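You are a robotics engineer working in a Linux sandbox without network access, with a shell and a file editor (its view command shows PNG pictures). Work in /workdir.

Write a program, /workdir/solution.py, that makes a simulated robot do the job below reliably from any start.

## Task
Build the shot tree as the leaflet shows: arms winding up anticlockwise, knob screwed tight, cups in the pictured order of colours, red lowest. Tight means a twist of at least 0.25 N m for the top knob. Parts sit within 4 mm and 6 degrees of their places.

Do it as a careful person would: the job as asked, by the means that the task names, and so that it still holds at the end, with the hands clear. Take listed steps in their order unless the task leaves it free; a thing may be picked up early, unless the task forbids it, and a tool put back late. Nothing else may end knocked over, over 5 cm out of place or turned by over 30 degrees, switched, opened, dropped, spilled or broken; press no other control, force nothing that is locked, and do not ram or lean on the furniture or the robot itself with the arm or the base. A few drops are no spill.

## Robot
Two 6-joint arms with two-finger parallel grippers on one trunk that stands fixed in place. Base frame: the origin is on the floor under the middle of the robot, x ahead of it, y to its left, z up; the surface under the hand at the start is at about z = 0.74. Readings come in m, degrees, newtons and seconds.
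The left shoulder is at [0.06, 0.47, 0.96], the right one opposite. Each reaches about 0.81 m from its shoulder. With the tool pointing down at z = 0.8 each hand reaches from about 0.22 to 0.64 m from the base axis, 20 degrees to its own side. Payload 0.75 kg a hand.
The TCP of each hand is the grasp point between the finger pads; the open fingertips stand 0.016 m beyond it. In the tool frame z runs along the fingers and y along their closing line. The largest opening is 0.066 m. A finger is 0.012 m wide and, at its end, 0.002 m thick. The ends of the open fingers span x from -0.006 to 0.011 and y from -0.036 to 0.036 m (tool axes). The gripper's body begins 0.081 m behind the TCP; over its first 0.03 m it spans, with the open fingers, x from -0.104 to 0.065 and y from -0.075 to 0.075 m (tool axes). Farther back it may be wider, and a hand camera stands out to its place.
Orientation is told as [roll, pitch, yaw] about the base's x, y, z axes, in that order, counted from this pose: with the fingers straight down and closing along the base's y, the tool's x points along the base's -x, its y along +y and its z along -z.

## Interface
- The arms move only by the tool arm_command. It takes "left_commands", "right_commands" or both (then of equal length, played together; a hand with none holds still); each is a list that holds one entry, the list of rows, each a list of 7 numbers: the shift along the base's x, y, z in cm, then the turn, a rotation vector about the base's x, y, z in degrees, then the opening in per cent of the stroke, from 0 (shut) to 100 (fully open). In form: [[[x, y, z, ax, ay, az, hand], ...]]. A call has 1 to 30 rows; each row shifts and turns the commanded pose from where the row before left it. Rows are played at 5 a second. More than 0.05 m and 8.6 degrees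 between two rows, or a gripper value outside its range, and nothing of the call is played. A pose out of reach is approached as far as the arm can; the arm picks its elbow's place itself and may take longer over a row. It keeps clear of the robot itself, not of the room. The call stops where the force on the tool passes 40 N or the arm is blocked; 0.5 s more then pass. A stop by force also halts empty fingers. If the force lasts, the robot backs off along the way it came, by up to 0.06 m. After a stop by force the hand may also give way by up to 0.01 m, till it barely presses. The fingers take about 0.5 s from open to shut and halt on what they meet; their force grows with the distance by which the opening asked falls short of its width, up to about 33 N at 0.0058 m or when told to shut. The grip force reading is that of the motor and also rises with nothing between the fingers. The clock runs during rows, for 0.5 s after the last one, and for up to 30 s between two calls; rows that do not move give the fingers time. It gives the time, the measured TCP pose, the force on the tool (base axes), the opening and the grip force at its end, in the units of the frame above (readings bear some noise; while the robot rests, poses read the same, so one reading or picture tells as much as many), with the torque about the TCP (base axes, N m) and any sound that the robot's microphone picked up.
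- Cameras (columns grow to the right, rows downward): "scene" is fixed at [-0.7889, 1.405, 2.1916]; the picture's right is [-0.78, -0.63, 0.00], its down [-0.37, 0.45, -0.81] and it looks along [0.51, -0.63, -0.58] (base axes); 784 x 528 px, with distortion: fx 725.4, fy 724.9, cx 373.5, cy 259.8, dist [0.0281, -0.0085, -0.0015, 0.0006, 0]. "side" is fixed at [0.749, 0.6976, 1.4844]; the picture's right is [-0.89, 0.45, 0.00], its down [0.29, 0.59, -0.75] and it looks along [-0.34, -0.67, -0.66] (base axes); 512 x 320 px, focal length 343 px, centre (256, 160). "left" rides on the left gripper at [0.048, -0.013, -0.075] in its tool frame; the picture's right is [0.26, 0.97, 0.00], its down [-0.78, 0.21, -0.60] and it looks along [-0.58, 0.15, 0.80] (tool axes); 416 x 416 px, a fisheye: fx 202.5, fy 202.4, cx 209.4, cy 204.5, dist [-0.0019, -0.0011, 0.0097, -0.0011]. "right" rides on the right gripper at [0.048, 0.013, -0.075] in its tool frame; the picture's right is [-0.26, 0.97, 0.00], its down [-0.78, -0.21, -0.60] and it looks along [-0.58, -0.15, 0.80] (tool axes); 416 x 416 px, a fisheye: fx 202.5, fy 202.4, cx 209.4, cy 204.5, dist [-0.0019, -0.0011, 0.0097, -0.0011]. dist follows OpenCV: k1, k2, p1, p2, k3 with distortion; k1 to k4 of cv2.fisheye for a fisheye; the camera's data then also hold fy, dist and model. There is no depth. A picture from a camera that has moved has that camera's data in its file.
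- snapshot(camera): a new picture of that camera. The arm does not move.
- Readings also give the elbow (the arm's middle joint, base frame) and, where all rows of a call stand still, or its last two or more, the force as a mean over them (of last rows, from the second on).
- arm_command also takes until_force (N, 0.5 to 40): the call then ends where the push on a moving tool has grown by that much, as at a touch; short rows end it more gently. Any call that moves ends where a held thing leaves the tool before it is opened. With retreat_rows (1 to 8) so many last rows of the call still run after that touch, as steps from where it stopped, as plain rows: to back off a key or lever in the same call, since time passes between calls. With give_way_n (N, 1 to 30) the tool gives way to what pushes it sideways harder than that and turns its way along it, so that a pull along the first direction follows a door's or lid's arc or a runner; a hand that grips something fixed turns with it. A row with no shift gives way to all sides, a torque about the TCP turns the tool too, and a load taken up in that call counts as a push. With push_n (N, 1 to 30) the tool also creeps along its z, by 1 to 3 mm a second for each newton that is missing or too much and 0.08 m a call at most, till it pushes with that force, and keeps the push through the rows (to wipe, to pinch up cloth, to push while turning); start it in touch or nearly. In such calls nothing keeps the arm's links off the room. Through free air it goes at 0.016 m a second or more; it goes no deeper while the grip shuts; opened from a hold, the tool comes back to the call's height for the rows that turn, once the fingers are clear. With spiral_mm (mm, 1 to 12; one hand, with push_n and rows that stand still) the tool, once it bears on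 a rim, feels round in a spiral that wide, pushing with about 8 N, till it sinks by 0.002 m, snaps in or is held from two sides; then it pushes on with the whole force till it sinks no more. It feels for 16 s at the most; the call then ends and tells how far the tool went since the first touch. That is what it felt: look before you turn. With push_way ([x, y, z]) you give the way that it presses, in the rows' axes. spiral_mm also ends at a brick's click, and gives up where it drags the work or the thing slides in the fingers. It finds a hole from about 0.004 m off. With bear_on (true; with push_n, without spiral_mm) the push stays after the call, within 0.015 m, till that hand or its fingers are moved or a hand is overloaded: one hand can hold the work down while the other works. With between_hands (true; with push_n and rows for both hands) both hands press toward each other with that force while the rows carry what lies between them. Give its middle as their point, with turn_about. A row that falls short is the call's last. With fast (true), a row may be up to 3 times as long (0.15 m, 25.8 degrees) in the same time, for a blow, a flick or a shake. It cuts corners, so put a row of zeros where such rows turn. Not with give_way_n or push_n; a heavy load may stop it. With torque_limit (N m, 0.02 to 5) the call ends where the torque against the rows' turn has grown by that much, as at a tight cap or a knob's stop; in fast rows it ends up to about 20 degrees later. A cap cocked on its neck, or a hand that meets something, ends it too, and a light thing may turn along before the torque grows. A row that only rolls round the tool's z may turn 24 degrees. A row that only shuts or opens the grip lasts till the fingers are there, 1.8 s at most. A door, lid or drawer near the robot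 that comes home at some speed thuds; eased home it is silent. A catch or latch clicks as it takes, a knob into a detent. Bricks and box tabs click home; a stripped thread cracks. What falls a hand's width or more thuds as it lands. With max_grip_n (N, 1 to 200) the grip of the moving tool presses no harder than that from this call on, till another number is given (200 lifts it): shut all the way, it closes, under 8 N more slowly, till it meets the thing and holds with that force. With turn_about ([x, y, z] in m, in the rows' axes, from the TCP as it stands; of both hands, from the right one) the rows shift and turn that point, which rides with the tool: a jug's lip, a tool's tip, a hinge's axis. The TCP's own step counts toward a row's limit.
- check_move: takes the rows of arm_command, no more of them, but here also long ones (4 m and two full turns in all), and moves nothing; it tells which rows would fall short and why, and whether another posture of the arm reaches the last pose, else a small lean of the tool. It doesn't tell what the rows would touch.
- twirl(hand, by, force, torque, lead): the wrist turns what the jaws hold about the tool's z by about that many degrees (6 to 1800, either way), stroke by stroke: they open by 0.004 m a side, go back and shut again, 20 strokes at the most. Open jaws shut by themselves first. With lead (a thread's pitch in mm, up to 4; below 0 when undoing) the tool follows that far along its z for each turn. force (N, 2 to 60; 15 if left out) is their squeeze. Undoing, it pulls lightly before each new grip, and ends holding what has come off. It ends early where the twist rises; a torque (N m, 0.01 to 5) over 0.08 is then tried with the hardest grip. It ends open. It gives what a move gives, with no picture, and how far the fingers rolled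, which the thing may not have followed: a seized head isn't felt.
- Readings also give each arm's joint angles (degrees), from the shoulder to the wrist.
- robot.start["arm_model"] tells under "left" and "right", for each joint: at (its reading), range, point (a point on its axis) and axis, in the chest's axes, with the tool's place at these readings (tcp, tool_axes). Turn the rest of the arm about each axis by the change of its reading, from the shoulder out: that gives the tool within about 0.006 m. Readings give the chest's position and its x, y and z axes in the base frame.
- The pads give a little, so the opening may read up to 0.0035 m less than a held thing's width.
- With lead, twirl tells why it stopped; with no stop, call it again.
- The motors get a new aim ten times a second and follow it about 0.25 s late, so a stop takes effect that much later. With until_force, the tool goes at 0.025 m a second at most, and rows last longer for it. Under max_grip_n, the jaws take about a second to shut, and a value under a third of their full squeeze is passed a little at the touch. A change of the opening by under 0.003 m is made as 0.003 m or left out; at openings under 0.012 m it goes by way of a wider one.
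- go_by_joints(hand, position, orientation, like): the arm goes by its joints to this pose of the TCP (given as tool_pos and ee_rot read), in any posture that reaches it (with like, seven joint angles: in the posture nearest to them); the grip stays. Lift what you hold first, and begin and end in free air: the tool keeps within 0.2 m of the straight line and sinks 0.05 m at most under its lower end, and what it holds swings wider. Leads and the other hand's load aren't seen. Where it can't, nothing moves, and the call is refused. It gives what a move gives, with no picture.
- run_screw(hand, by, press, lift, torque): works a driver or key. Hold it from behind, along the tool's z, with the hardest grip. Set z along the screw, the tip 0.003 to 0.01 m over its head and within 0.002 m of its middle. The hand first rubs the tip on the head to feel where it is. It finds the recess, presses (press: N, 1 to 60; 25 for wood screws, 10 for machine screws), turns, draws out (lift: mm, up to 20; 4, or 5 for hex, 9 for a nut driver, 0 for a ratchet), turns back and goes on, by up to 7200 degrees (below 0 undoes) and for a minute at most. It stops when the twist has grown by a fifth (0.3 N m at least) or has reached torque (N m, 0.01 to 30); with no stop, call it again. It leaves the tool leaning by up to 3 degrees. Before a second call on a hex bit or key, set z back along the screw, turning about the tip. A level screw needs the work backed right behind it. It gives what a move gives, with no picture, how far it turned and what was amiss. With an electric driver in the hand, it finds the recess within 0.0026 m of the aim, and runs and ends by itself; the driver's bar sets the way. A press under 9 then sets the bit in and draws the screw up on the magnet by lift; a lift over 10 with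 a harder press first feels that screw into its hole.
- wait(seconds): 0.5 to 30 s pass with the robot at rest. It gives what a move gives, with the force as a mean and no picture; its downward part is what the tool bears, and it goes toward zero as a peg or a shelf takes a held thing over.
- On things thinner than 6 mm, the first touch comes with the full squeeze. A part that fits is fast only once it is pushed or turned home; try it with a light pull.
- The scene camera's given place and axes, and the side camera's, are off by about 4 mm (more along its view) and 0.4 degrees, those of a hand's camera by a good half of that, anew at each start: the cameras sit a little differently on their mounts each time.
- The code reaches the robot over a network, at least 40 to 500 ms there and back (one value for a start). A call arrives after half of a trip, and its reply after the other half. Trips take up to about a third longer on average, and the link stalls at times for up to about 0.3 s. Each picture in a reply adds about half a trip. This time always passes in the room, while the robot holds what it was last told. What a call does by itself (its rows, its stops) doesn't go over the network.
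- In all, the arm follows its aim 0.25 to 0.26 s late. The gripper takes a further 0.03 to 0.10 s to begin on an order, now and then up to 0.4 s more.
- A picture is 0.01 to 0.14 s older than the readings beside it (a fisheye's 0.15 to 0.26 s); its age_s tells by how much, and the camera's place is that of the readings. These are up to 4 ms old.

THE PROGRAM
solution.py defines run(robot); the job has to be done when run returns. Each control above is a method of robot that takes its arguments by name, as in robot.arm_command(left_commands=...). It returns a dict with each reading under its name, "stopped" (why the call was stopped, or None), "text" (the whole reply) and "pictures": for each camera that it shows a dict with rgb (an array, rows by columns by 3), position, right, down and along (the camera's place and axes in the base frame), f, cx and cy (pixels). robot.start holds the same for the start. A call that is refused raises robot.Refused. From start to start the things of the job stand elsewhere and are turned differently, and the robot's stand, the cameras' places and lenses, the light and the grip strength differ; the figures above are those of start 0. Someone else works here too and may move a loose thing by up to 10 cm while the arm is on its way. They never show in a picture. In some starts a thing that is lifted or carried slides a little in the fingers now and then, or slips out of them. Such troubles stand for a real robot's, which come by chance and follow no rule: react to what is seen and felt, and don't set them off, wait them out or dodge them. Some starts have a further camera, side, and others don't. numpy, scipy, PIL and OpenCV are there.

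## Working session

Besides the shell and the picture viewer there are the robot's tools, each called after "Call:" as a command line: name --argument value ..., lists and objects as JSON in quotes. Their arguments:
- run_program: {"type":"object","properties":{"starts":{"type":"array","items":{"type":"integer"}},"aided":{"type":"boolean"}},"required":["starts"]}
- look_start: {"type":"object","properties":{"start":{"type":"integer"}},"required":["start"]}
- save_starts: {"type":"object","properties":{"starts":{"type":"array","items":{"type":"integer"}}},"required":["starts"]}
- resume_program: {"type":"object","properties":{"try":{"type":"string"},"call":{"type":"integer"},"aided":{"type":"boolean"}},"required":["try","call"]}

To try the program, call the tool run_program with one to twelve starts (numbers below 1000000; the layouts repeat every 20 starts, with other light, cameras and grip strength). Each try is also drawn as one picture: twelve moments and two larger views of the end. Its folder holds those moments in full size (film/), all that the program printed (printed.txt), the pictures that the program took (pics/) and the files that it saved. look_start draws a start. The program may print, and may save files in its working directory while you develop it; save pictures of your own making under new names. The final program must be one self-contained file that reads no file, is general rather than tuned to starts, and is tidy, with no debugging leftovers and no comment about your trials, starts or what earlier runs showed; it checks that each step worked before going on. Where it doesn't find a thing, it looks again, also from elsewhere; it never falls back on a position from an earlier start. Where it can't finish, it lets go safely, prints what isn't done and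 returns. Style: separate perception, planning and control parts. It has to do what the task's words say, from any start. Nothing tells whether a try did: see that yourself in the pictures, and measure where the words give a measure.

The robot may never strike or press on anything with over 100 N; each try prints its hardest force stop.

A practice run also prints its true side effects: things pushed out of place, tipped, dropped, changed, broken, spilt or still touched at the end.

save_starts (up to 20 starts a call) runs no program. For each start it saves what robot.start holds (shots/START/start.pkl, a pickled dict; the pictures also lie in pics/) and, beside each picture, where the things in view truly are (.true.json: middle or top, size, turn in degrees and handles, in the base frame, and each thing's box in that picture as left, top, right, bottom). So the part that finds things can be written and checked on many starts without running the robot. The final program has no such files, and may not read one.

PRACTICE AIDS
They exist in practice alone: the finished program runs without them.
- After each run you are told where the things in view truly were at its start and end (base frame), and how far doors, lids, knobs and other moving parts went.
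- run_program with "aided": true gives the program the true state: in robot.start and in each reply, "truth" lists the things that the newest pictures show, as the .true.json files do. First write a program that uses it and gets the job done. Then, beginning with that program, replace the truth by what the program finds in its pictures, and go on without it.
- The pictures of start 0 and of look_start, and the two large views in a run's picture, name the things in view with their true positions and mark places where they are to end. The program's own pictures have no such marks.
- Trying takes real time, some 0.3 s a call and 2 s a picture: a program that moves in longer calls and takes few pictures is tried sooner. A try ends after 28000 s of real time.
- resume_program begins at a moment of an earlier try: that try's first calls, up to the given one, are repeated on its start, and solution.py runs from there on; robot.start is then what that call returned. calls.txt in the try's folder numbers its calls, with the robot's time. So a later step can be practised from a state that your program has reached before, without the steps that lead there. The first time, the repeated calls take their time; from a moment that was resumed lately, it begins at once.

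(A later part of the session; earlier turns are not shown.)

```bash
cd /workdir; sed -n 361,701p src/b_perception.py
```

```text
    def add(self, shape, colour):
        self.bodies.append(Body(shape, colour, len(self.bodies)))
        return self.bodies[-1]

    def put(self, body, local, doubt, holder=None):
        """Starts a part's estimate afresh."""
        body.holder, body.local, body.lost = holder, local, False
        self.doubt[body.slot] = self.doubt[:, body.slot] = 0
        self.loosen(body, doubt)

    def loosen(self, body, doubt):
        self.doubt[body.slot, body.slot] += doubt

    def move(self, side, q):
        """The arm has come to new joint readings: what is known of its slack fades with the way gone."""
        way = np.abs(q - self.posture[side]).max()
        kept, slot = np.exp(-way / (70 * DEG)) * (0.98 if way > 0.05 * DEG else 1), self.slot(side, SLACK)
        self.posture[side] = q
        self.calibration[side][SLACK] *= kept
        self.doubt[slot] *= kept
        self.doubt[:, slot] *= kept
        self.doubt[slot, slot] += (1 - kept ** 2) * CALIBRATION_DOUBT[SLACK]

    def tool_change(self, side):
        """How the tool's pose, as a twist in the base frame, depends on the filter's state."""
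        J, q = np.zeros((6, len(self.doubt))), self.posture[side]
        tools = forward(side, self.true_joints(side, q) + 1e-6 * np.eye(7, 6))[2]
        D = tools[:6] @ invert(tools[6])
        by_joint = np.c_[D[:, :3, 3], D[:, 2, 1], D[:, 0, 2], D[:, 1, 0]].T / 1e-6
        J[:, self.slot(side, OFFSETS)], J[:, self.slot(side, FLEX)] = by_joint, by_joint * gravity_levers(side, q)
        J[:, self.slot(side, STAND)], J[:, self.slot(side, SLACK)] = np.eye(6), adjoint(tools[6])
        return J

    def body_change(self, body):
        if body.holder is None:
            J = np.zeros((6, len(self.doubt)))
        else:
            J = self.tool_change(body.holder) if body.holder in SIDES else self.body_change(body.holder)
        J[:, body.slot] += adjoint(self.pose(body))
        return J

    def correct(self, J, fit, noise):
        """Takes in a fit of the twist J @ state, which is itself off by a covariance noise."""
        spill = self.doubt @ J.T
        gain = spill @ np.linalg.inv(np.eye(6) + fit.information @ (J @ spill + noise))
        step = gain @ fit.evidence
        self.doubt -= gain @ fit.information @ spill.T
        self.doubt = (self.doubt + self.doubt.T) / 2
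        for side in SIDES:
            self.calibration[side] += step[self.slot(side, 0).start:][:30].reshape(5, 6)
        for body in self.bodies:
            body.local = body.local @ from_twist(step[body.slot])

    def visible_edges(self, view, body):
        """The edges of a part that a view should show, and their share of its outline."""
        camera, T = view.camera, self.pose(body)
        eye = (invert(T) @ camera)[:3, 3]
        distance = np.linalg.norm(eye - body.shape.centre)
        edges = edges_of(body.shape, eye, 3 / view.focal[0])
        points = moved(T, edges.points)
        shown = sample(view.clear, view.project(moved(invert(camera), points))) > 0.99
        shown[shown] = ~self.drums([body]).hide(points[shown], camera[:3, 3], 0.005 * distance)
        return Edges(*(field[shown] for field in edges)), shown[edges.outer].mean()

    def measure(self, view, body, edges, extra=0.0):
        """Fits a part whose pose is in doubt by an extra covariance; gives the arguments for correct."""
        camera, T = view.camera, self.pose(body)
        J = self.body_change(body) - self.tool_change(view.side)
        J[:, self.slot(view.side, MOUNT)] -= adjoint(camera)
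        J = adjoint(invert(T)) @ J
        noise = spread(0.1 + 0.7 * np.linalg.norm(T[:3, 3] - camera[:3, 3]), 0.05 if body.shape is TREE else 0.2)
        doubt = J @ self.doubt @ J.T + noise + extra
        if body.shape is not ARM and edges.outer.all():
            noise[5, 5] = 1.0  # a round outline tells nothing of the turn
        return J, fit_pose(view, invert(camera) @ T, edges, view.likeness(body.colour), doubt), noise

    def observe(self, view):
        """Corrects the map by a view. Gives the parts that are plainly not where the map has them."""
        self.move(view.side, view.q)
        view.camera = self.camera(view.side)
        eye = view.camera[:3, 3]
        missing = []
        for body in sorted(self.bodies, key=lambda b: self.observing_order(b, eye)):
            body.seen = body.missed = False
            if body.astray() or body.hanging or np.linalg.norm(self.pose(body)[:3, 3] - eye) > 0.65:
                continue
            edges, share = self.visible_edges(view, body)
            if edges.outer.sum() < 12 or share < 0.15:
                continue
            J, fit, noise = self.measure(view, body, edges)
            if (fit.quality < 0.6 or fit.surprise > 30) and share > 0.4:
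                extra = self.shove(body)
                retry = self.measure(view, body, edges, extra)[1]
                if retry.quality > 0.6 and (retry.quality > fit.quality + 0.15 or fit.surprise > 30):
                    self.loosen(body, extra)
                    fit = retry
            trace("fit", view, body, edges, share, fit)
            body.seen = fit.quality > 0.45 and fit.surprise < 40
            body.missed = not body.seen
            if body.seen:
                self.correct(J, fit, noise)
                view.camera = self.camera(view.side)
            elif share > 0.5 and self.filled(view, body) < 0.5:
                missing.append(body)
        return missing

    def observing_order(self, body, eye):
        """Parts whose places are sure come first, as they pin down the camera for the others."""
        unsure = np.sqrt(np.trace(self.doubt[body.slot, body.slot][:3, :3]))
        return 50 * unsure + abs(np.linalg.norm(self.pose(body)[:3, 3] - eye) - 0.25)

    def shove(self, body):
        """Covariance of how a part may have been pushed or may have slid unnoticed."""
        if body.holder in SIDES:
            return spread(4, 6)
        if body.holder is not None:
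            return spread(0, (0, 0, 3)) if body.shape is ARM else spread(2, (3, 3, 0))
        return spread((6, 6, 0.1), (0.1, 0.1, 5)) if tilt_of(body.local) < 0.1 else spread(5, 5)

    def filled(self, view, body):
        """How far the picture has a part's colour where the map has the part."""
        camera, points = view.camera, moved(self.pose(body), balls_of(body.shape)[:, :3])
        pixels = view.project(moved(invert(camera), points))
        shown = (sample(view.clear, pixels) > 0.99) & ~self.drums([body]).hide(points, camera[:3, 3], 0.002)
        return sample(view.likeness(body.colour), pixels)[shown].mean() if shown.any() else 1.0


# ======================================================================================================
# Perception: finding the parts
# ======================================================================================================

GRID_STEP = 0.003
GRID = np.stack(np.meshgrid(*(np.arange(*span, GRID_STEP) for span in WORK_AREA.T), indexing="ij"), 2)
PLAIN_COLOURS = ["red", "green", "teal", "blue", "purple", "pink"]
ON_TABLE = spread((4, 4, 0.1), (0.1, 0.1, 4))
ASKEW_IN_DISH = IN_DISH @ pose(rot(2, np.arange(8) * FACET)) @ pose(rot(1, 42 * DEG), (-0.008, 0, 0.011))


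def cup_blob(view, colour):
    """Pixel and rough place of the patch that looks most like the cup of that colour, or None."""
    _, labels, stats, middles = cv2.connectedComponentsWithStats((view.likeness(colour) > 0.5).astype(np.uint8))
    eye = view.read[:3, 3]
    places = on_level(eye, view.rays(middles) @ view.read[:3, :3].T, CUP.centre[2])
    areas = stats[:, 4] * (np.linalg.norm(places - eye, axis=1) / view.focal[0]) ** 2
    shown = np.bincount(labels.ravel(), view.clear.ravel()) / stats[:, 4]
    good = (areas > 0.001) & (areas < 0.006) & (shown > 0.9) & in_work_area(places, 0.08)
    good &= stats[:, 4] > 0.5 * stats[:, 2] * stats[:, 3]
    k = np.argmax(good * stats[:, 4])
    return (middles[k], places[k]) if good.any() else None


def calibrate_roughly(world, views):
    """Finds the joint offsets that make all views agree on where the plainly coloured cups stand."""
    blobs = [(n, c, *blob) for n, view in enumerate(views) for c, colour in enumerate(PLAIN_COLOURS)
             if (blob := cup_blob(view, colour))]
    guess = np.array([np.median([place[:2] for _, k, _, place in blobs if k == c] or [(0.5, 0)], 0)
                      for c in range(len(PLAIN_COLOURS))])

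    def misses(x, tolerance):
        for side, offsets in zip(SIDES, x[:12].reshape(2, 6)):
            world.calibration[side][OFFSETS] = 3 * DEG * offsets
        to_camera = [invert(world.camera(view.side, view.q)) for view in views]
        cups = np.c_[guess + 0.1 * x[12:].reshape(-1, 2), np.full(len(guess), CUP.centre[2])]
        off = np.array([views[n].project(moved(to_camera[n], cups[[c]]))[0] - pixel for n, c, pixel, _ in blobs])
        return np.r_[x, (off / 3 / np.sqrt(1 + (off ** 2).sum(1, keepdims=True) / tolerance ** 2)).ravel()]

    if len(blobs) < 12:
        raise Trouble("too few cups in sight")
    x = np.zeros(12 + guess.size)
    for tolerance in (60, 20, 8):
        result = least_squares(misses, x, args=(tolerance,), xtol=1e-3, ftol=1e-3)
        x = result.x
    trace("rough", len(blobs), np.percentile(np.abs(3 * misses(x, 1000)[len(x):]), (50, 90, 100)))
    misses(x, 8)
    for view in views:
        view.camera = world.camera(view.side, view.q)
    slots = np.r_[tuple(world.slot(side, OFFSETS) for side in SIDES)]
    world.doubt[np.ix_(slots, slots)] = 2 * (3 * DEG) ** 2 * np.linalg.inv(result.jac.T @ result.jac)[:12, :12]


def overhead(world, views, colour, height):
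    """A map of how much a level shows a colour in the views, leaving out what known parts cover."""
    points = np.dstack([GRID, np.full(GRID.shape[:2], height)])
    total, weight = np.zeros((2,) + GRID.shape[:2], np.float32)
    for view in views:
        camera = view.camera
        free = view.clear.copy()
        for body in world.bodies:
            if not body.astray():
                for piece in itertools.chain(*body.shape.layers):
                    view.paint(free, moved(invert(camera) @ world.pose(body), piece), 0)
        pixels = view.project(moved(invert(camera), points))
        steep = ramp(unit(camera[:3, 3] - points)[..., 2], 0.3, 0.8)
        seen = steep * sample(cv2.erode(free, np.ones((3, 3), np.uint8)), pixels)
        total += seen * sample(view.likeness(colour), pixels)
        weight += seen
    return total / (weight + 0.03 * len(views))


def stencil(shape, T):
    """A filter that answers to the part's outline from above in a pose T."""
    half = int((np.abs(moved(T, np.vstack(shape.layers[0]))[:, :2]).max() + 0.016) / GRID_STEP)
    inside = np.zeros((2 * half + 1,) * 2, np.uint8)
    for piece, value in [(piece, 1) for piece in shape.layers[0]] + [(mouth, 0) for mouth in shape.hole]:
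        cells = 16 * (moved(T, piece)[:, 1::-1] / GRID_STEP + half)
        cv2.fillConvexPoly(inside, cv2.convexHull(cells.astype(np.int32)), value, shift=4)
    gap = cv2.distanceTransform(1 - inside, cv2.DIST_L2, 3)
    around = (gap > 1.5) & (gap < 5)
    return (inside / inside.sum() - around / around.sum()).astype(np.float32)


def likely_poses(world, views, body, rest, count=1, near=None):
    """The best few (score, pose) for a part that lies on the table as it does in the pose rest."""
    shape = body.shape
    centre = moved(rest, shape.centre[None])[0]
    evidence = overhead(world, views, body.colour, centre[2])
    is_round = shape is not ARM and abs(rest[2, 2]) > 0.99
    turned = [flat_pose(0, 0, yaw) @ flat_pose(*-centre[:2]) @ rest for yaw in np.arange(1 if is_round else 60) * 6 * DEG]
    scores = np.array([cv2.filter2D(evidence, -1, stencil(shape, T), borderType=cv2.BORDER_REPLICATE) for T in turned])
    best, which = scores.max(0), scores.argmax(0)
    if near is not None:
        best -= 0.3 * ramp(np.linalg.norm(GRID - near[:2], axis=2), 0.12, 0.4)
    found = []
    for _ in range(count):
        cell = np.unravel_index(best.argmax(), best.shape)
        found.append((best[cell], flat_pose(*GRID[cell]) @ turned[which[cell]]))
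        best[np.linalg.norm(GRID - GRID[cell], axis=2) < 0.045] = -1
    return found


def post_yaw(views, tree):
    """The tree's turn, up to a facet, at which the post's creases lie on the sharpest edges; None if unclear."""
    yaws = yaw_of(tree.local) + np.arange(-22.5, 22.5, 1.0) * DEG
    scores = np.zeros(len(yaws))
    for view in views:
        for k, yaw in enumerate(yaws):
            T = invert(view.camera) @ flat_pose(*tree.local[:2, 3], yaw)
            edges = edges_of(TREE, invert(T)[:3, 3], 1 / view.focal[0])
            if not edges.outer.all():
                pixels, normals, _ = project_edges(view, T, edges)
                products = np.c_[normals[:, 0] ** 2, normals.prod(1), normals[:, 1] ** 2]
                slope = np.sqrt(np.maximum((sample(view.slopes, pixels) * products).sum(1), 0))
                weight = sample(view.clear, pixels) * (edges.points[:, 2] > 0.14)
                scores[k] += (weight * np.minimum(slope, 0.05)).sum() / (weight.sum() + 100)
    trace("yaw", scores)
    return yaws[scores.argmax()] if scores.max() - np.median(scores) > 0.007 * np.sqrt(len(views)) else None


def find_parts(world, views):
    """Puts the tree, the cups, the arms and the knob on the map; those it does not find count as lost."""
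    for shape, colour, count in ([(TREE, "dark", 1)] + [(CUP, colour, 1) for colour in PLAIN_COLOURS]
                                 + [(ARM, "gold", 8), (CUP, "orange", 1), (CUP, "yellow", 1), (KNOB, "dark", 1)]):
        bodies = [world.add(shape, colour) for _ in range(count)]
        for body in bodies:
            body.lost = True
        for body, (score, T) in zip(bodies, likely_poses(world, views, bodies[0], np.eye(4), count)):
            trace("found", body.name, score, T)
            if score > 0.25:
                world.put(body, T, ON_TABLE)


def find_tree(world, views):
    """Looks for the tree after it was moved; its arms tell how it is turned. Tells whether it is found."""
    tree = world.bodies[0]
    score, T = likely_poses(world, views, tree, np.eye(4), 1, tree.local[:3, 3])[0]
    turns = np.arange(-180, 180, 2) * DEG
    poses = T @ pose(rot(2, yaw_of(tree.local) + turns))
    match = -0.1 * np.abs(turns)
    for (_, arm), view in itertools.product(world.placed([b for b in world.bodies if b.holder is not tree]), views):
        points = moved(invert(view.camera) @ poses @ invert(tree.local) @ arm, balls_of(ARM)[:, :3])
        match += sample(view.likeness("gold"), view.project(points)).mean(1)
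    trace("tree again", score, T[:2, 3] * 1000, turns[match.argmax()] / DEG, match.max(), np.median(match))
    if score > 0.2:
        world.put(tree, poses[match.argmax()], ON_TABLE)
    return not tree.lost


def resting(shape, R):
    """The pose in which a part with that orientation touches the table."""
    return pose(R, -(np.vstack(shape.layers[0]) @ R[2]).min() * UP)


def resting_poses(shape):
    """The ways in which a part can lie on the table, upright first."""
    turns = {"arm": [rot(1, 184 * DEG), rot(0, 90 * DEG) @ rot(2, 3 * DEG), rot(0, -90 * DEG) @ rot(2, -3 * DEG)],
             "cup": [rot(1, 84.4 * DEG), rot(1, np.pi)], "knob": [rot(1, 110 * DEG), rot(1, np.pi)]}
    return [resting(shape, R) for R in [np.eye(3)] + turns[shape.name]]


def refit(world, views, body, T, doubt, holder=None):
    """Tries a pose for a part on some views. Gives the mean quality of the fits and the fitted pose."""
    qualities, body.holder, body.local = [], holder, T
    for view in views:
        edges, share = world.visible_edges(view, body)
        if share > 0.25 and edges.outer.sum() >= 12:
            fit = fit_pose(view, invert(view.camera) @ world.pose(body), edges, view.likeness(body.colour), doubt)
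            qualities.append(fit.quality * (fit.surprise < 40))
            body.local = body.local @ from_twist(fit.twist)
            doubt = np.linalg.inv(np.linalg.inv(doubt) + fit.information) + spread(1, 1)
    return np.mean(qualities or 0), body.local


def find_in_hand(world, view, body):
    """Looks for a held part that has swung round between the fingertips."""
    local = body.local
    fits = [refit(world, [view], body, T @ local, spread(4, 7), view.side) for T in swung(np.arange(-96, 97, 12) * DEG)]
    quality, T = max(fits, key=lambda fit: fit[0])
    trace("in hand", [round(float(fit[0]), 2) for fit in fits])
    body.local, body.seen = local, quality > 0.6
    if body.seen:
        world.put(body, T, spread(2, 2), view.side)


def find_again(world, views, body):
    """Looks for a lost part in some views, in any way that it can lie. Tells whether it is found."""
    holder, local, last, tries = body.holder, body.local, world.pose(body), []
    quality, T = refit(world, views, body, local, world.shove(body) + spread(1, 1), holder)
    if quality <= 0.75 and body.shape is CUP and holder is not None:
        fits = [refit(world, views, body, T, spread(3, 7), holder) for T in ASKEW_IN_DISH]
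        quality, T = refit(world, views, body, max(fits, key=lambda fit: fit[0])[1], spread(3, 4), holder)
    trace("in place", quality, T[:3, 3] * 1000, tilt_of(T) / DEG)
    if quality > 0.75:
        world.put(body, T, world.shove(body) + spread(0.3, 0.3), holder)
        return True
    for k, rest in enumerate(resting_poses(body.shape)):
        for score, T in likely_poses(world, views, body, rest, 2, last[:3, 3]):
            if score > 0.2:
                level = adjoint(pose(T[:3, :3].T))
                doubt = level @ spread((7, 7, 1), (1.5, 1.5, 9)) @ level.T
                quality, T = refit(world, views, body, T, doubt)
                tries.append((quality + 0.3 * score + 0.1 * (k == 0), quality, k, T))
    _, quality, k, T = max(tries, key=lambda t: t[0], default=(0, 0, 0, None))
    trace("again", body.name, [(t[:3], t[3][:3, 3]) for t in tries])
    if quality < 0.65:
        body.holder, body.local = holder, local
        return False
    if k == 0 and T[2, 3] < 0.003 and tilt_of(T) < 3 * DEG:
        world.put(body, flat_pose(*T[:2, 3], yaw_of(T)), ON_TABLE)
    else:
        world.put(body, T, spread(3, 4))
    return True
```

```bash
cd /workdir; cat src/c_planning.py src/d_control.py
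```

```text
# ======================================================================================================
# Planning
# ======================================================================================================

LIFT, CUP_LIFT, KNOB_LIFT = 0.055, 0.035, 0.027  # straight ways up from the table, a dish and the stud
CLOSE_MARGIN, TRAVEL_MARGIN = 0.003, 0.025
SIDE_ROOM = 0.635  # how far to either side the arms go, unless parts lie farther out
EASY = 3.5  # the highest cost of a move that is made without looking for a way round
PARK = np.array([0, -30, 110, 0, 90, 0]) * DEG
# Postures of the right arm that see the whole table from above and tell all joint offsets apart.
SURVEY = DEG * np.array([
    (11, 43, 36, 54, 102, 143), (2, 36, 52, 57, 116, 25), (-15, -18, 129, 60, 74, -3), (15, 7, 81, 12, 93, -145),
    (72, 40, 45, -48, 76, -162), (51, -13, 129, -92, 33, -117), (58, 32, 54, -36, 92, -65),
    (56, 36, 49, -54, 117, -27)])

Grasp = np.dtype([("tool", float, (4, 4)), ("width", float), ("cost", float)])  # tool in the part's frame
# Poses of which a part is to reach one, the straight way down to it, and the turns that it is given there.
Goal = namedtuple("Goal", "poses lift turns", defaults=(LIFT, (0,)))
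Move = namedtuple("Move", "cost side grasp pose")
NO_MOVE = Move(np.inf, None, None, None)


def mirrored(side, q):
    """A posture of the right arm, for either arm."""
    return q * (1 if side == "right" else np.array([-1, 1, 1, -1, 1, -1]))


def grasps_at(point, width, azimuths, tilts, best_tilt, cost_below=None, cost_on_top=None):
    """Grasps round a point, angles in degrees, with the camera below and on top if given a cost for it."""
    cameras = [(on_top, cost) for on_top, cost in enumerate((cost_below, cost_on_top)) if cost is not None]
    return np.array([(pinching(np.array(point), leaning(azimuth * DEG, tilt * DEG, on_top)), width,
                      cost + ((tilt - best_tilt) / 25) ** 2)
                     for azimuth in azimuths for tilt in tilts for on_top, cost in cameras], Grasp)


def opening_for(width):
    return np.minimum(width + 0.017, STROKE)


ALL_ROUND = range(0, 360, 15)
RING_FLATS = (0, 45, -45, 135, -135, 180)
ROUND_DISH = [azimuth for azimuth in ALL_ROUND if abs(wrap(azimuth, 180)) <= 60]
THREADING_GRASPS = grasps_at((0, 0, 0.011), 2 * RING_FLAT, RING_FLATS, range(10, 45, 4), 28, cost_on_top=0)
TILTS = (5, 15, 25, 33, 40, 47, 54, 60)
GRASPS = {
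    "arm": np.r_[grasps_at((0, 0, 0.011), 2 * RING_FLAT, RING_FLATS, TILTS, 20, 0, 0.3),
                 grasps_at((0, 0, 0.0165), 2 * RING_FLAT, (90, -90), TILTS, 20, 1.2, 1.5),
                 grasps_at((ARM_LENGTH, 0, 0.0095), 2 * DISH_RADIUS, ROUND_DISH, TILTS, 20, 0.7, 1)],
    "cup": grasps_at((0, 0, 0.038), 0.043, ALL_ROUND, range(0, 61, 10), 25, 0, 1.5),
    "knob": grasps_at((0, 0, 0.009), 2 * KNOB_RADIUS, ALL_ROUND, TILTS, 15, 0, 1.5)}
SCREWING_GRASPS = grasps_at((0, 0, 0.009), 2 * KNOB_RADIUS, ALL_ROUND, range(8, 41, 4), 15, 0)
STRAIGHTENING_GRASPS = grasps_at((ARM_LENGTH, 0, 0.008), 2 * DISH_RADIUS,
                                 [a for a in ROUND_DISH if abs(wrap(a, 180)) <= 45], TILTS, 20, 0, 0.5)
# How a part is put down that cannot be held upright: an arm then falls flat, the others lie on their sides.
TIPPED = {"arm": 60 * DEG, "cup": 84.4 * DEG, "knob": 110 * DEG}


def all_round(T):
    """The pose turned about its own upright axis in even steps."""
    return T @ pose(rot(2, np.array(ALL_ROUND) * DEG))


def clockwise(angle):
    return 0, -angle / 2, -angle


def strain(q):
    """A cost for postures near the joints' limits or near a singular one."""
    room = np.minimum(q - JOINT_MIN, JOINT_MAX - q) / DEG
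    return (ramp(room, np.array([8, 8, 20, 15, 20, 8]), 0) ** 2).sum(-1) * 1.5


class Extent:
    """The part of the table that the parts were found on. The leaflet leans back somewhere beyond it."""

    def __init__(self):
        self.y = np.linspace(-0.7, 0.7, 71)
        self.far, self.near = np.full(len(self.y), 0.62), 0.3
        self.right, self.left = -0.4, 0.4

    def include(self, body):
        balls = balls_of(body.shape)
        x, y, _ = moved(body.local, balls[:, :3]).T
        aside = np.maximum(np.abs(self.y[:, None] - y) - 0.1, 0)
        self.far = np.maximum(self.far, (x + balls[:, 3] + 0.035 - aside).max(1))
        self.near = min(self.near, (x - balls[:, 3]).min())
        self.right, self.left = min(self.right, (y - balls[:, 3]).min()), max(self.left, (y + balls[:, 3]).max())

    def inside(self, points):
        """How far points lie inside the part of the table that is fit for putting things down."""
        x, y = points[..., 0], points[..., 1]
        return np.minimum.reduce([x - self.near, 0.63 - x, y - self.right, self.left - y])

    def off_walls(self, y):
        """Distance to walls that may stand close beside the arms or the outermost parts."""
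        return np.minimum(y - min(self.right - 0.08, -SIDE_ROOM), max(self.left + 0.08, SIDE_ROOM) - y)


class Room:
    """What one robot arm has to keep clear of, as the map has it now."""

    def __init__(self, planner, side, drums):
        self.world, self.extent, self.shunned = planner.world, planner.extent, planner.shunned[side]
        self.side, self.drums = side, drums

    def gaps(self, q, opening, load=None):
        """Least gaps to all else and to the table for postures q[n, 6]; load: balls in the tool's frame."""
        elbow, wrist, as_read = forward(self.side, q)
        hand = hand_balls(opening)
        balls = hand if load is None else np.vstack([hand, load])
        points = np.concatenate([moved(self.world.tool(self.side, q), balls[:, :3]),
                                 np.stack([elbow, (elbow + wrist) / 2], 1)], 1)
        radii = np.r_[balls[:, 3], 0.04, 0.04]
        x, y, z = np.moveaxis(points, 2, 0)
        leaflet = np.interp(y, self.extent.y, self.extent.far) + 0.5 * z - x
        parked_arm = np.maximum(0.36 + SIDES[self.side] * y, x - 0.42)
        gaps = np.minimum.reduce([self.drums.distance(points), leaflet, parked_arm, self.extent.off_walls(y)]) - radii
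        trunk = (moved(as_read, balls[:, :3])[..., ::2] - TRUNK_EDGE).max(2) - balls[:, 3]
        return np.minimum(gaps.min(1), trunk.min(1)), (z - radii).min(1)

    def clearance(self, q, opening, load=None):
        return np.minimum(*self.gaps(q, opening, load))

    def rate(self, tools, opening, lift=LIFT):
        """Costs of coming straight down to tool poses[n]; infinite where the hand cannot."""
        q = self.world.readings(self.side, raised(tools, np.linspace(0, lift, 4)[:, None]))
        good = within_limits(q).all(0) & (np.abs(np.diff(q, axis=0)).max((0, 2)) < 20 * DEG)
        gap = np.where(good, np.inf, 0)
        for level in q:
            left = np.flatnonzero(gap > CLOSE_MARGIN)
            for some in np.array_split(left, len(left) // 300 + 1):
                to_things, to_table = self.gaps(level[some], opening)
                gap[some] = np.minimum.reduce([gap[some], to_things, np.where(to_table > 0.002, np.inf, 0)])
        costs = strain(q).max(0) + 3 * ramp(gap, 0.016, CLOSE_MARGIN) ** 2
        for T in self.shunned:
            near = np.linalg.norm(tools[:, :3, 3] - T[:3, 3], axis=1) < 0.09
            costs += 1.5 * near * ((tools[:, :3, :3] * T[:3, :3]).sum((1, 2)) > 1 + 2 * np.cos(20 * DEG))
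        return np.where(gap > CLOSE_MARGIN, costs, np.inf)

    def rate_grasps(self, grasps, goal):
        """Costs [grasp, pose] of holding a part at each of a goal's poses."""
        costs = np.zeros((len(grasps), len(goal.poses)))
        for width, turn in itertools.product(np.unique(grasps["width"]), goal.turns):
            alike = grasps["width"] == width
            tools = (goal.poses @ flat_pose(0, 0, turn) @ grasps["tool"][alike, None]).reshape(-1, 4, 4)
            _, distinct, back = np.unique(tools.round(4).reshape(-1, 16) + 0.0, True, True, axis=0)
            rated = self.rate(tools[distinct], opening_for(width), goal.lift)
            costs[alike] = np.maximum(costs[alike], rated[back].reshape(-1, len(goal.poses)))
        return costs

    def route(self, start, goal, opening, load=None):
        """Waypoints of a free way in joint space; a narrower one if there is no other."""
        for margin, count in ((TRAVEL_MARGIN, 120), (0.017, 400)):
            waypoints = self.search(start, goal, opening, load, margin, count)
            if waypoints is not None:
                return waypoints
        raise Trouble(f"no free way for the {self.side} arm")

    def search(self, start, goal, opening, load, margin, count):
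        """Searches a roadmap of so many scattered postures, whose edges are checked only when wanted."""
        ends = np.array([start, goal])
        tools = self.world.tool(self.side, ends)
        over = self.world.readings(self.side, raised(tools, np.array([0.04, 0.09, 0.16, 0.25])[:, None]))
        back = self.world.readings(self.side, tools @ raised(np.eye(4), -np.array([0.06, 0.14])[:, None]))
        aside = self.world.readings(self.side, pose(p=circle(0.06, 0.01, corners=8)) @ tools[0])
        near = np.vstack([*over, *back, aside])
        random = np.random.default_rng(0)
        scattered = start + random.uniform(0, 1, (count, 1)) * (goal - start)
        scattered += random.normal((0, -15, 0, 0, 0, 0), (10, 15, 15, 15, 15, 15), (count, 6)) * DEG
        nodes = np.vstack([near, scattered, mirrored(self.side, np.vstack([SURVEY, PARK]))])
        nodes = nodes[within_limits(nodes)]
        end_gaps = np.minimum(self.clearance(ends, opening, load), margin) - 0.002

        def free(q):
            to_ends = np.linalg.norm(self.world.tool(self.side, q)[:, None, :3, 3] - tools[:, :3, 3], axis=2)
            return self.clearance(q, opening, load) > np.minimum((end_gaps + 0.15 * to_ends).min(1), margin)

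        nodes = np.vstack([ends, nodes[free(nodes)]])
        steps = np.abs(nodes[:, None] - nodes) * (1, 1, 0.8, 0.5, 0.5, 0.35)
        lengths, checked = np.linalg.norm(steps, axis=2) + 0.15, set()
        for _ in range(3 * count):
            distances, previous = dijkstra(lengths, indices=1, return_predecessors=True)
            if np.isinf(distances[0]):
                break
            path = [0]
            while path[-1] != 1:
                path.append(previous[path[-1]])
            for i, j in sorted(set(zip(path, path[1:])) - checked):
                if not free(np.linspace(nodes[i], nodes[j], int(steps[i, j].sum() / (1.2 * DEG)) + 3)).all():
                    lengths[i, j] = lengths[j, i] = np.inf
                    break
                checked.add((i, j))
            else:
                return nodes[path[1:]]
        return None


class Planner:
    """Chooses hands, grasps, places to put things down and places to look from."""

    def __init__(self, world):
        self.world, self.extent = world, Extent()
        self.shunned = {side: [] for side in SIDES}  # tool poses at which something went wrong

    def room(self, side, without=(), extra=()):
        return Room(self, side, Drums([*self.world.placed(without), *extra]))

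    def finished_tree(self):
        """The shapes and poses that the tree will be made of."""
        T = self.world.bodies[0].local
        return [(TREE, T)] + [(shape, T @ seat(level) @ offset)
                              for level in range(8) for shape, offset in ((ARM, np.eye(4)), (CUP, IN_DISH))]

    def access(self, body, without=(), extra=()):
        """The easiest way to take hold of a part, were some others gone and some extra shapes there."""
        grasps, T, best = GRASPS[body.shape.name], self.world.pose(body), NO_MOVE
        for side in SIDES:
            costs = grasps["cost"] + self.room(side, [body, *without], extra).rate_grasps(grasps, Goal(T[None]))[:, 0]
            if costs.min() < best.cost:
                best = Move(costs.min(), side, grasps[costs.argmin()], T)
        return best

    def shut_in(self, body):
        """Whether the finished tree would leave the hands no easy way to a part."""
        return self.access(body, self.world.bodies, self.finished_tree()).cost > EASY

    def blockers(self, body):
        """The loose parts that keep the hands from a part."""
        loose = [other for other in self.world.loose() if other is not body]
        cost, side, grasp, T = self.access(body, loose)
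        if side is None or self.access(body).cost < cost + EASY:
            return []
        return [other for other in loose if Room(self, side, Drums([(other.shape, other.local)])).rate_grasps(
            grasp[None], Goal(T[None]))[0, 0] > cost + 0.5]

    def holds(self, body, side, grasps, goal=None):
        """The grasps that work at a goal, or where the part is, with that cost added, and the best pose of each."""
        goal = goal or Goal(self.world.pose(body)[None])
        costs = self.room(side, [body]).rate_grasps(grasps, goal)
        good = np.isfinite(costs.min(1))
        usable = grasps[good]
        usable["cost"] += costs.min(1)[good]
        return usable, goal.poses[costs.argmin(1)[good]]

    def direct(self, body, grasps, goal, fetch=True):
        """The best way for one hand to hold a part at a goal, and to fetch it from where it is."""
        best = NO_MOVE
        for side in SIDES:
            usable, poses = self.holds(body, side, self.holds(body, side, grasps)[0] if fetch else grasps, goal)
            if len(usable) and usable["cost"].min() < best.cost:
                k = usable["cost"].argmin()
                best = Move(usable["cost"][k], side, usable[k], poses[k])
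        return best

    def stroke(self, knob):
        """The best arc for a hand to turn the knob through at a time, and the hold for it."""
        T = self.world.pose(knob)
        holds = {arc: self.direct(knob, SCREWING_GRASPS, Goal(T[None], KNOB_LIFT, clockwise(arc)), False)
                 for arc in np.array([40, 60, 80, 100]) * DEG}
        return min(holds.items(), key=lambda item: item[1].cost + 250 * DEG / item[0])

    def free_spots(self, body, rest=np.eye(4)):
        """Poses on the table, grouped by place, at which a part stands clear of all else and of the tree's reach."""
        balls, drums = balls_of(body.shape), self.world.drums([body])
        post = self.world.bodies[0].local[:2, 3]
        centred = flat_pose(*-moved(rest, body.shape.centre[None])[0, :2]) @ rest
        for x, y in itertools.product(np.arange(0.28, 0.6, 0.035), np.arange(-0.49, 0.5, 0.035)):
            poses = all_round(flat_pose(x, y)) @ centred
            points = moved(poses, balls[:, :3])
            gaps = np.minimum.reduce([drums.distance(points) - 0.02, self.extent.inside(points),
                                      np.linalg.norm(points[..., :2] - post, axis=2) - CROWN - 0.012])
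            good = (gaps - balls[:, 3]).min(1) > 0
            if good.any():
                yield poses[good]

    def relay(self, body, grasps, goal):
        """The best first leg of taking a part to a goal by way of a stop on the table, or else of two stops."""
        all_grasps = GRASPS[body.shape.name]
        first = {side: self.holds(body, side, all_grasps)[0] for side in SIDES}
        second = {side: self.holds(body, side, grasps, goal)[0] for side in SIDES}
        leg = self.stopover(body, first, second)
        if leg.side is None:
            leg = self.stopover(body, first, {side: all_grasps for side in SIDES if len(second[side])})
            leg = leg._replace(cost=leg.cost + EASY)
        return leg

    def stopover(self, body, first, second):
        """The best move with one of the first grasps to a spot at which one of the second can take the part."""
        first, second = ({side: g[np.argsort(g["cost"])[:most]] for side, g in legs.items() if len(g)}
                         for legs, most in ((first, 30), (second, 100)))
        if not first or not second:
            return NO_MOVE
        rooms = {side: self.room(side, [body], self.finished_tree()) for side in SIDES}
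        shoulders = np.array([SHOULDER[min(legs, key=lambda s: legs[s]["cost"][0])] for legs in (first, second)])
        spots = sorted(self.free_spots(body), key=lambda poses: (np.linalg.norm(
            moved(poses[0], body.shape.centre[None]) - shoulders, axis=1) ** 4).sum())
        best, workable = NO_MOVE, 0
        for poses in spots:
            onward = np.min([(rooms[side].rate_grasps(g, Goal(poses)) + g["cost"][:, None]).min(0)
                             for side, g in second.items()], 0)
            poses, onward = poses[np.isfinite(onward)], onward[np.isfinite(onward)]
            for side, g in first.items() if len(poses) else ():
                costs = rooms[side].rate_grasps(g, Goal(poses)) + g["cost"][:, None] + onward
                k, n = np.unravel_index(costs.argmin(), costs.shape)
                workable += np.isfinite(costs[k, n])
                if costs[k, n] < best.cost:
                    best = Move(costs[k, n], side, g[k], poses[n])
            if workable >= 8:
                break
        return best

    def nearest_spots(self, body, rest):
        here = self.world.pose(body)[:3, 3]
        return sorted(self.free_spots(body, rest), key=lambda poses: np.linalg.norm(poses[0, :3, 3] - here))

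    def way_down(self, body, side, grasp):
        """The nearest free spot at which a hand can put down what it holds, best upright; or None."""
        for R in (np.eye(3), rot(1, TIPPED[body.shape.name]), self.world.pose(body)[:3, :3]):
            for poses in self.nearest_spots(body, resting(body.shape, R)):
                usable, best = self.holds(body, side, grasp[None], Goal(poses))
                if len(usable) and usable["cost"][0] < grasp["cost"] + 2:
                    return best[0]
        return None

    def overturning(self, body):
        """A move that takes a part off its head."""
        grasps = GRASPS[body.shape.name].copy()
        grasps["tool"] = grasps["tool"] @ swung(np.pi)
        usable = {side: self.holds(body, side, grasps)[0] for side in SIDES}
        for poses in self.nearest_spots(body, resting(body.shape, rot(1, TIPPED[body.shape.name]))):
            for side in SIDES:
                both, best = self.holds(body, side, usable[side], Goal(poses))
                if len(both):
                    k = both["cost"].argmin()
                    return Move(both["cost"][k], side, both[k], best[k])
        return NO_MOVE

    def tree_turn(self, tree, cups):
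        """Which facet of the post to give the lowest arm so that the cups are easiest to set."""
        def cost(T):
            placed, total = [(TREE, T)] + [(ARM, T @ seat(level)) for level in range(8)], 0
            for level, cup in enumerate(cups):
                goal = T @ seat(level) @ IN_DISH
                nearer = "left" if cup.local[1, 3] > 0 else "right"
                grasps = GRASPS["cup"][::2]
                costs = {side: Room(self, side, Drums(placed)).rate_grasps(grasps, Goal(goal[None]))[:, 0]
                         for side in SIDES}
                total += min((costs[side] + grasps["cost"]).min(initial=20) + (side != nearer) for side in SIDES)
                placed.append((CUP, goal))
            return total

        return min(np.arange(8) * FACET, key=lambda turn: cost(tree.local @ flat_pose(0, 0, turn)))

    def viewpoints(self, side, point, distance, steepness):
        """Free postures from which the camera sees a point about so, with their azimuths, the easiest first."""
        azimuth, tilt, steeper, farther = np.array(list(itertools.product(
            np.array(ALL_ROUND) * DEG, np.array([0, 15, 30]) * DEG, np.array([0, -10, 10]) * DEG, (0, 0.15, 0.3)))).T
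        R = leaning(azimuth, tilt + 45 * DEG - steepness - steeper, False)
        eyes = point - distance * (1 + farther[:, None]) * (rot(2, azimuth) @ rot(1, steepness + steeper))[..., 0]
        q = self.world.readings(side, pose(R, eyes - R @ self.world.mounts[side][:3, 3]))
        good = np.flatnonzero(within_limits(q))
        good = good[self.room(side).clearance(q[good], STROKE) > TRAVEL_MARGIN]
        good = good[np.argsort((strain(q) + 0.5 * tilt + 2 * np.abs(steeper) + 3 * farther)[good])]
        return q[good], azimuth[good]


# ======================================================================================================
# Control
# ======================================================================================================

JOINT_SAG = np.array([0, 2.3, 1.3, 7, 7, 0]) * DEG  # per metre of gravity lever
JOINT_FRICTION = np.array([0.16, 0.5, 0.4, 0.16, 0.27, 0.25]) * DEG
LOADED_FRICTION = np.array([0, 1.15, 0, 0, 0, 0]) * DEG  # per metre of gravity lever
ROW_SHIFT, ROW_TURN, ROWS_PER_CALL = 0.049, 8.5 * DEG, 30


def tool_reading(side, reply):
    R = Rotation.from_euler("xyz", reply[side + "_ee_rot"], degrees=True).as_matrix() @ FINGERS_DOWN
    return pose(R, np.array(reply[side + "_tool_pos"]) - TABLE_HEIGHT * UP)


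def last_ways(start, path):
    """For each row of a path, the way in which each joint has last moved."""
    ways, last = [np.zeros(6)], start
    for q in path:
        moving = np.abs(q - last) > 0.04 * DEG
        ways.append(np.where(moving, np.sign(q - last), ways[-1]))
        last = np.where(moving, q, last)
    return np.array(ways[1:])


class Limb:
    """One robot arm. It follows paths of joint readings and makes up for the joints' sag and friction."""

    def __init__(self, robot, side):
        self.robot, self.side = robot, side
        self.take(robot.start)
        self.command = self.q - self.sag(self.q)
        self.opening = STROKE
        self.miss = 0.0  # how far from its aim the tool came to rest

    def take(self, reply):
        self.q = inverse(self.side, tool_reading(self.side, reply))
        self.width = reply[self.side + "_grip_width"]
        trace("force", self, np.array(reply[self.side + "_ft_force"]))
        self.torque = np.array(reply[self.side + "_ft_torque"])
        self.stopped = reply.get("stopped")

    def twist(self):
        """Torque about an upright axis, as the last joint feels it, which the arm's friction spoils least."""
        axis = forward(self.side, self.q)[2][:3, 2]
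        return self.torque @ axis / axis[2]

    def sag(self, q):
        return JOINT_SAG * gravity_levers(self.side, q)

    def play(self, commands, openings=None, **options):
        """Sends one row for each joint command, or several where the step is too long for one."""
        openings = np.broadcast_to(self.opening if openings is None else openings, len(commands))
        poses = forward(self.side, np.vstack([self.command, commands]))[2]
        rows = []
        for before, after, opening in zip(poses, poses[1:], openings):
            shift = after[:3, 3] - before[:3, 3]
            turn = Rotation.from_matrix(after[:3, :3] @ before[:3, :3].T).as_rotvec()
            n = int(max(np.linalg.norm(shift) / ROW_SHIFT, np.linalg.norm(turn) / ROW_TURN)) + 1
            rows += [np.r_[shift * 100 / n, turn / DEG / n, 100 * min(opening / STROKE, 1)].tolist()] * n
        self.command, self.opening = commands[-1], float(openings[-1])
        for first in range(0, len(rows), ROWS_PER_CALL):
            call = {self.side + "_commands": [rows[first:first + ROWS_PER_CALL]]}
            self.take(self.robot.arm_command(**call, **options))
            if self.stopped:
                self.command = self.q - self.sag(self.q)
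                break

    def follow(self, path, openings=None, touching=False, ways=None, **options):
        """Goes through joint readings, one a row, and comes to rest at the last."""
        levers = gravity_levers(self.side, path)
        plain = path - JOINT_SAG * levers
        ways = last_ways(self.q, path) if ways is None else ways
        commands = plain + ways * (JOINT_FRICTION + LOADED_FRICTION * np.abs(levers))
        if openings is not None:
            openings = np.pad(np.broadcast_to(openings, len(path)), (0, 2), mode="edge")
        self.play(np.vstack([commands, commands[-1], plain[-1]]), openings, **options)
        self.miss = apart(*forward(self.side, np.array([self.q, path[-1]]))[2])[0]
        if not touching and not self.stopped:  # a long miss is no error of the model to be made up for
            self.command = self.command + 0.004 / max(self.miss, 0.008) * (self.q - path[-1])

    def travel(self, waypoints, opening=None):
        """Goes straight in joint space from one waypoint to the next, easing in and out of each."""
        path, ways, start = [], [], self.q
        for end in waypoints:
            tools = forward(self.side, np.linspace(start, end, 9))[2]
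            length = np.linalg.norm(np.diff(tools[:, :3, 3], axis=0), axis=1).sum()
            rows = int(max(length / 0.03, np.abs(end - start).max() / (6 * DEG))) + 2
            path.append(start + np.outer(eased(rows), end - start))
            # A joint that barely moves is shaken free of its friction by the others.
            ways += [np.clip((end - start) / (2.5 * DEG), -1, 1)] * rows
            start = end
        self.follow(np.vstack(path), opening, ways=np.array(ways))

    def grip(self, opening, squeeze=None):
        options = {} if squeeze is None else {"max_grip_n": squeeze}
        self.play(np.array([self.command] * 2), opening, **options)
```

```bash
cd /workdir; cat src/e_handling.py
```

```text
# ======================================================================================================
# Handling: looking, picking and placing, each checked by sight
# ======================================================================================================

HELD_UP = 0.013  # a hand that ends this far from its aim has met something
SQUEEZE = {"arm": 200, "cup": 9, "knob": 200}  # N; 200 is the hardest grip
JUST_GRASPED = spread((1.2, 0.8, 1.2), (1.5, 2.5, 2))  # in the tool's frame


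class Hands:
    """Both robot arms with their cameras, working on the map."""

    def __init__(self, robot):
        self.robot = robot
        self.limbs = {side: Limb(robot, side) for side in SIDES}
        self.world = Map({side: invert(tool_reading(side, robot.start)) @ camera_reading(robot.start["pictures"][side])
                          for side in SIDES})
        self.planner = Planner(self.world)
        self.active = "right"  # the other arm is parked

    def held(self, side):
        return next((body for body in self.world.bodies if body.holder == side), None)

    def load(self, side):
        """Balls in the tool's frame that cover the part in a hand, or None."""
        body = self.held(side)
        return body and np.c_[moved(body.local, balls_of(body.shape)[:, :3]), balls_of(body.shape)[:, 3]]

    def picture(self, side):
        limb, picture = self.limbs[side], self.robot.snapshot(camera=side)["pictures"][side]
        return View(side, picture, self.world.mounts[side], limb.q, limb.width)

    def look(self, side):
        """Corrects the map by a new picture; loose parts that are gone from their places count as lost."""
        view = self.picture(side)
        for body in self.world.observe(view):
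            body.lost = body in self.world.loose() or body.shape is CUP and body.holder not in SIDES
        trace("look", view)
        return view

    def check_tree(self):
        """Makes sure that the last picture showed the tree where the map has it."""
        tree = self.world.bodies[0]
        parts = [body for body in self.world.bodies if tree in (body, body.holder)]
        if 2 * sum(part.missed for part in parts) > sum(part.seen for part in parts):
            tree.lost = True
            raise Trouble("the tree is not where it was")

    def arrived(self, side):
        """Notes the end of a move, and makes sure that it was not stopped and that the hand has not lost its part."""
        limb, body = self.limbs[side], self.held(side)
        self.world.move(side, limb.q)
        if body:
            self.world.loosen(body, spread(0.15, 0.25))
            if limb.width < 0.02:
                body.holder, body.local, body.lost = None, flat_pose(*self.world.pose(body)[:2, 3]), True
                raise Trouble(f"the {body.name} slipped out of the {side} hand")
        if limb.stopped:
            raise Trouble(f"the {side} arm was stopped: {limb.stopped}")

    def travel(self, side, q, opening=None):
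        """Goes to a posture by a free way, once the other arm is parked."""
        if side != self.active:
            self.travel(self.active, mirrored(self.active, PARK))
            self.active = side
        limb, room = self.limbs[side], self.planner.room(side, [self.held(side)])
        limb.travel(room.route(limb.q, q, max(limb.width, opening or 0), self.load(side)), opening)
        self.arrived(side)
        trace("travel", side, limb.q - q)

    def trace_path(self, side, tools, **options):
        """Follows tool poses, one a row."""
        limb = self.limbs[side]
        path = self.world.readings(side, tools)
        if np.abs(np.diff(np.vstack([limb.q, path]), axis=0)).max() > 40 * DEG:
            raise Trouble(f"the {side} wrist cannot follow")
        limb.follow(path, **options)
        self.arrived(side)
        trace("path", side, tools[-1])

    def glide(self, side, T, pace=0.012, turn_pace=4 * DEG, **options):
        """Takes the tool straight to a pose."""
        start = self.world.tool(side)
        distance, angle = apart(start, T)
        self.trace_path(side, between(start, T, eased(int(max(distance / pace, angle / turn_pace)) + 1)), **options)

    def tool_for(self, body, T):
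        return T @ invert(body.local)

    def align(self, side, aim, tolerance, tries=4):
        """Looks and corrects until the tool is at aim(). tolerance: level distance, height and angle."""
        for left in range(tries, -1, -1):
            if self.limbs[side].miss > HELD_UP:
                raise Trouble(f"the {side} hand is held up")
            self.look(side)
            now, wanted = self.world.tool(side), aim()
            off = moved(now, PINCH[None])[0] - moved(wanted, PINCH[None])[0]
            error = np.array([np.hypot(*off[:2]), abs(off[2]), apart(now, wanted)[1]])
            trace("align", error)
            if (error < tolerance).all() or not left:
                return (error / tolerance).max()
            self.glide(side, wanted)

    def rise(self, side, height=LIFT):
        self.glide(side, raised(self.world.tool(side), height))

    def rise_if_free(self, side, height=LIFT):
        """Rises by a height, or less if the hand or its part would come up against something."""
        tools = raised(self.world.tool(side), np.linspace(0, height, 12))
        room = self.planner.room(side, [self.held(side)])
        gaps = room.gaps(self.world.readings(side, tools), self.limbs[side].width, self.load(side))[0]
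        closing_in = gaps[1:] < min(gaps[0] - 0.004, CLOSE_MARGIN)
        self.glide(side, tools[np.argmax(np.r_[closing_in, True])])

    def reach(self, body, side, grasp, lift=LIFT, place=None):
        """Brings the open fingers round a part, or round the pose place() that the part is near to."""
        world = self.world
        trace("step", "reach", body.name, side, grasp)

        def aim():
            return (place() if place else world.pose(body)) @ grasp["tool"]

        planned = aim()
        self.travel(side, world.readings(side, raised(planned, lift)), opening_for(grasp["width"]))
        self.look(side)
        if body.holder is None:
            body.lost |= not body.seen
        else:
            self.check_tree()
        shift = apart(planned, aim())[0]
        if body.lost or shift > 0.015:
            raise Trouble(f"the {body.name} is not where it was")
        if shift > 0.003 and np.isinf(self.planner.room(side, [body]).rate(aim()[None], self.limbs[side].width, lift)[0]):
            raise Trouble(f"no room to take the {body.name}")
        self.glide(side, aim())
        if self.align(side, aim, (0.0015, 0.002, 3 * DEG), 3) > 2.5 or body.lost:
            raise Trouble(f"cannot get the fingers round the {body.name}")

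    def pick(self, body, side, grasp):
        world, limb = self.world, self.limbs[side]
        self.reach(body, side, grasp)
        limb.grip(0, SQUEEZE[body.shape.name])
        trace("grip", limb.width, grasp["width"])
        if abs(limb.width + 0.001 - grasp["width"]) > 0.005:
            world.loosen(body, world.shove(body))
            raise Trouble(f"missed the {body.name}")
        local = invert(world.tool(side)) @ world.pose(body)
        local[1, 3] -= moved(local @ grasp["tool"], PINCH[None])[0, 1]
        to_part = adjoint(invert(pose(p=-PINCH) @ local))
        world.put(body, local, to_part @ JUST_GRASPED @ to_part.T, side)
        self.rise_if_free(side)

    def look_at_load(self, side):
        view, body = self.look(side), self.held(side)
        if not body.seen:
            find_in_hand(self.world, view, body)

    def carry(self, body, side, T):
        """Takes a held part to a pose in free air, and sees how it lies in the hand before and after."""
        self.look_at_load(side)
        q = self.world.readings(side, self.tool_for(body, T))
        if not ((q > JOINT_MIN - 3 * DEG) & (q < JOINT_MAX + 3 * DEG)).all():
            raise Trouble(f"the {body.name} has slid too far in the fingers")
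        self.travel(side, q)
        self.look_at_load(side)

    def carry_to_tree(self, body, side, T):
        self.carry(body, side, T)
        self.check_tree()
        if not body.seen:
            raise Trouble(f"cannot make out the {body.name} in the hand")

    def set_down(self, body, side, tool):
        """Lowers a held part onto something. A cup then slides up in the fingers, which shows in their opening."""
        width = self.limbs[side].width
        self.glide(side, tool, pace=0.003, touching=True)
        if body.shape is CUP:
            slid = (width - self.limbs[side].width) / 2 * CUP_HEIGHT / (CUP_RIM - CUP_FOOT)
            body.local = body.local @ flat_pose(0, 0, 0, slid)
            self.world.loosen(body, spread(1 + 0.2 * abs(slid) / MM, 1.5))

    def let_go(self, body, side, local, doubt, holder=None):
        limb = self.limbs[side]
        limb.grip(opening_for(limb.width))
        self.world.move(side, limb.q)
        self.world.put(body, local, doubt, holder)

    def put_down(self, body, side, T):
        """Sets a held part on the table."""
        trace("step", "put down", body.name, side, T[:3, 3])
        self.carry(body, side, raised(T, LIFT))
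        self.glide(side, self.tool_for(body, raised(T, 0.004)))
        self.look(side)
        self.set_down(body, side, self.tool_for(body, raised(T, -0.001)))
        at = self.world.pose(body)
        if tilt_of(T) < 0.1:
            self.let_go(body, side, flat_pose(*at[:2, 3], yaw_of(at)), ON_TABLE)
        else:
            self.let_go(body, side, at, spread(4, 6))
        self.rise(side)
        self.look(side)
        body.lost |= not body.seen

    def shift(self, body, leg):
        self.pick(body, leg.side, leg.grasp)
        self.put_down(body, leg.side, leg.pose)
        self.find_lost()

    def bring(self, body, grasps, goal):
        """Gets a part into a hand that can take it to a goal, by way of the table if need be. Gives that move."""
        for stops in range(3):
            move = self.planner.direct(body, grasps, goal)
            if move.cost > EASY * (1 + stops):
                leg = self.planner.relay(body, grasps, goal)
                trace("step", "relay", move.cost, leg.cost)
                if leg.cost + 2 < move.cost:
                    self.shift(body, leg)
                    continue
            if move.side:
                self.pick(body, move.side, move.grasp)
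                return move
            break
        raise Trouble(f"no way to take the {body.name} to its place")

    def view_from_above(self, point, distance, steepness, count):
        """Yields views of a point from different directions, with the arm at work if it can."""
        taken = []
        for side in sorted(SIDES, key=lambda s: s != self.active):
            for q, azimuth in zip(*self.planner.viewpoints(side, point, distance, steepness)):
                if len(taken) < count and all(abs(wrap(azimuth - other)) > 50 * DEG for other in taken):
                    taken.append(azimuth)
                    self.travel(side, q, STROKE)
                    yield self.look(side)

    def look_around(self, point):
        """Yields views, first of the table near a point and then of all of it."""
        yield from self.view_from_above(point, 0.3, 65 * DEG, 3)
        for side in sorted(SIDES, key=lambda s: s != self.active):
            for q in SURVEY:
                self.travel(side, mirrored(side, q), STROKE)
                yield self.look(side)

    def find_lost(self):
        """Searches for the parts other than the tree that count as lost."""
        for body in self.world.bodies[1:]:
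            if body.lost:
                trace("step", "search", body.name)
                views = []
                for view in self.look_around(self.world.pose(body)[:3, 3]):
                    views.append(view)
                    if len(views) > 1 and find_again(self.world, views[-3:], body):
                        self.planner.extent.include(body)
                        break
                else:
                    raise Trouble(f"cannot find the {body.name}")

    def free_hands(self):
        """After trouble: puts down what a hand still holds and lifts the hand clear."""
        side = self.active
        limb, body = self.limbs[side], self.held(side)
        if body is None and limb.opening == 0:
            limb.grip(opening_for(max(limb.width, 0.035)))
        self.world.move(side, limb.q)
        if limb.miss > HELD_UP or self.planner.room(side).clearance(limb.q[None], limb.width)[0] < 0.015:
            self.rise_if_free(side, 0.04)
        if body:
            self.look_at_load(side)
            T = self.planner.way_down(body, side, np.array((invert(body.local), limb.width, 0), Grasp))
            if T is None:
                raise Trouble(f"nowhere to put the {body.name} down")
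            self.put_down(body, side, T)

    def withdraw(self):
        """Leaves both hands empty and parked, as far as that can be done."""
        limb = self.limbs[self.active]
        for _ in range(3):
            try:
                self.free_hands()
                return self.travel(self.active, mirrored(self.active, PARK))
            except (Trouble, self.robot.Refused) as trouble:
                print("While withdrawing:", trouble)
        limb.grip(opening_for(limb.width))
```

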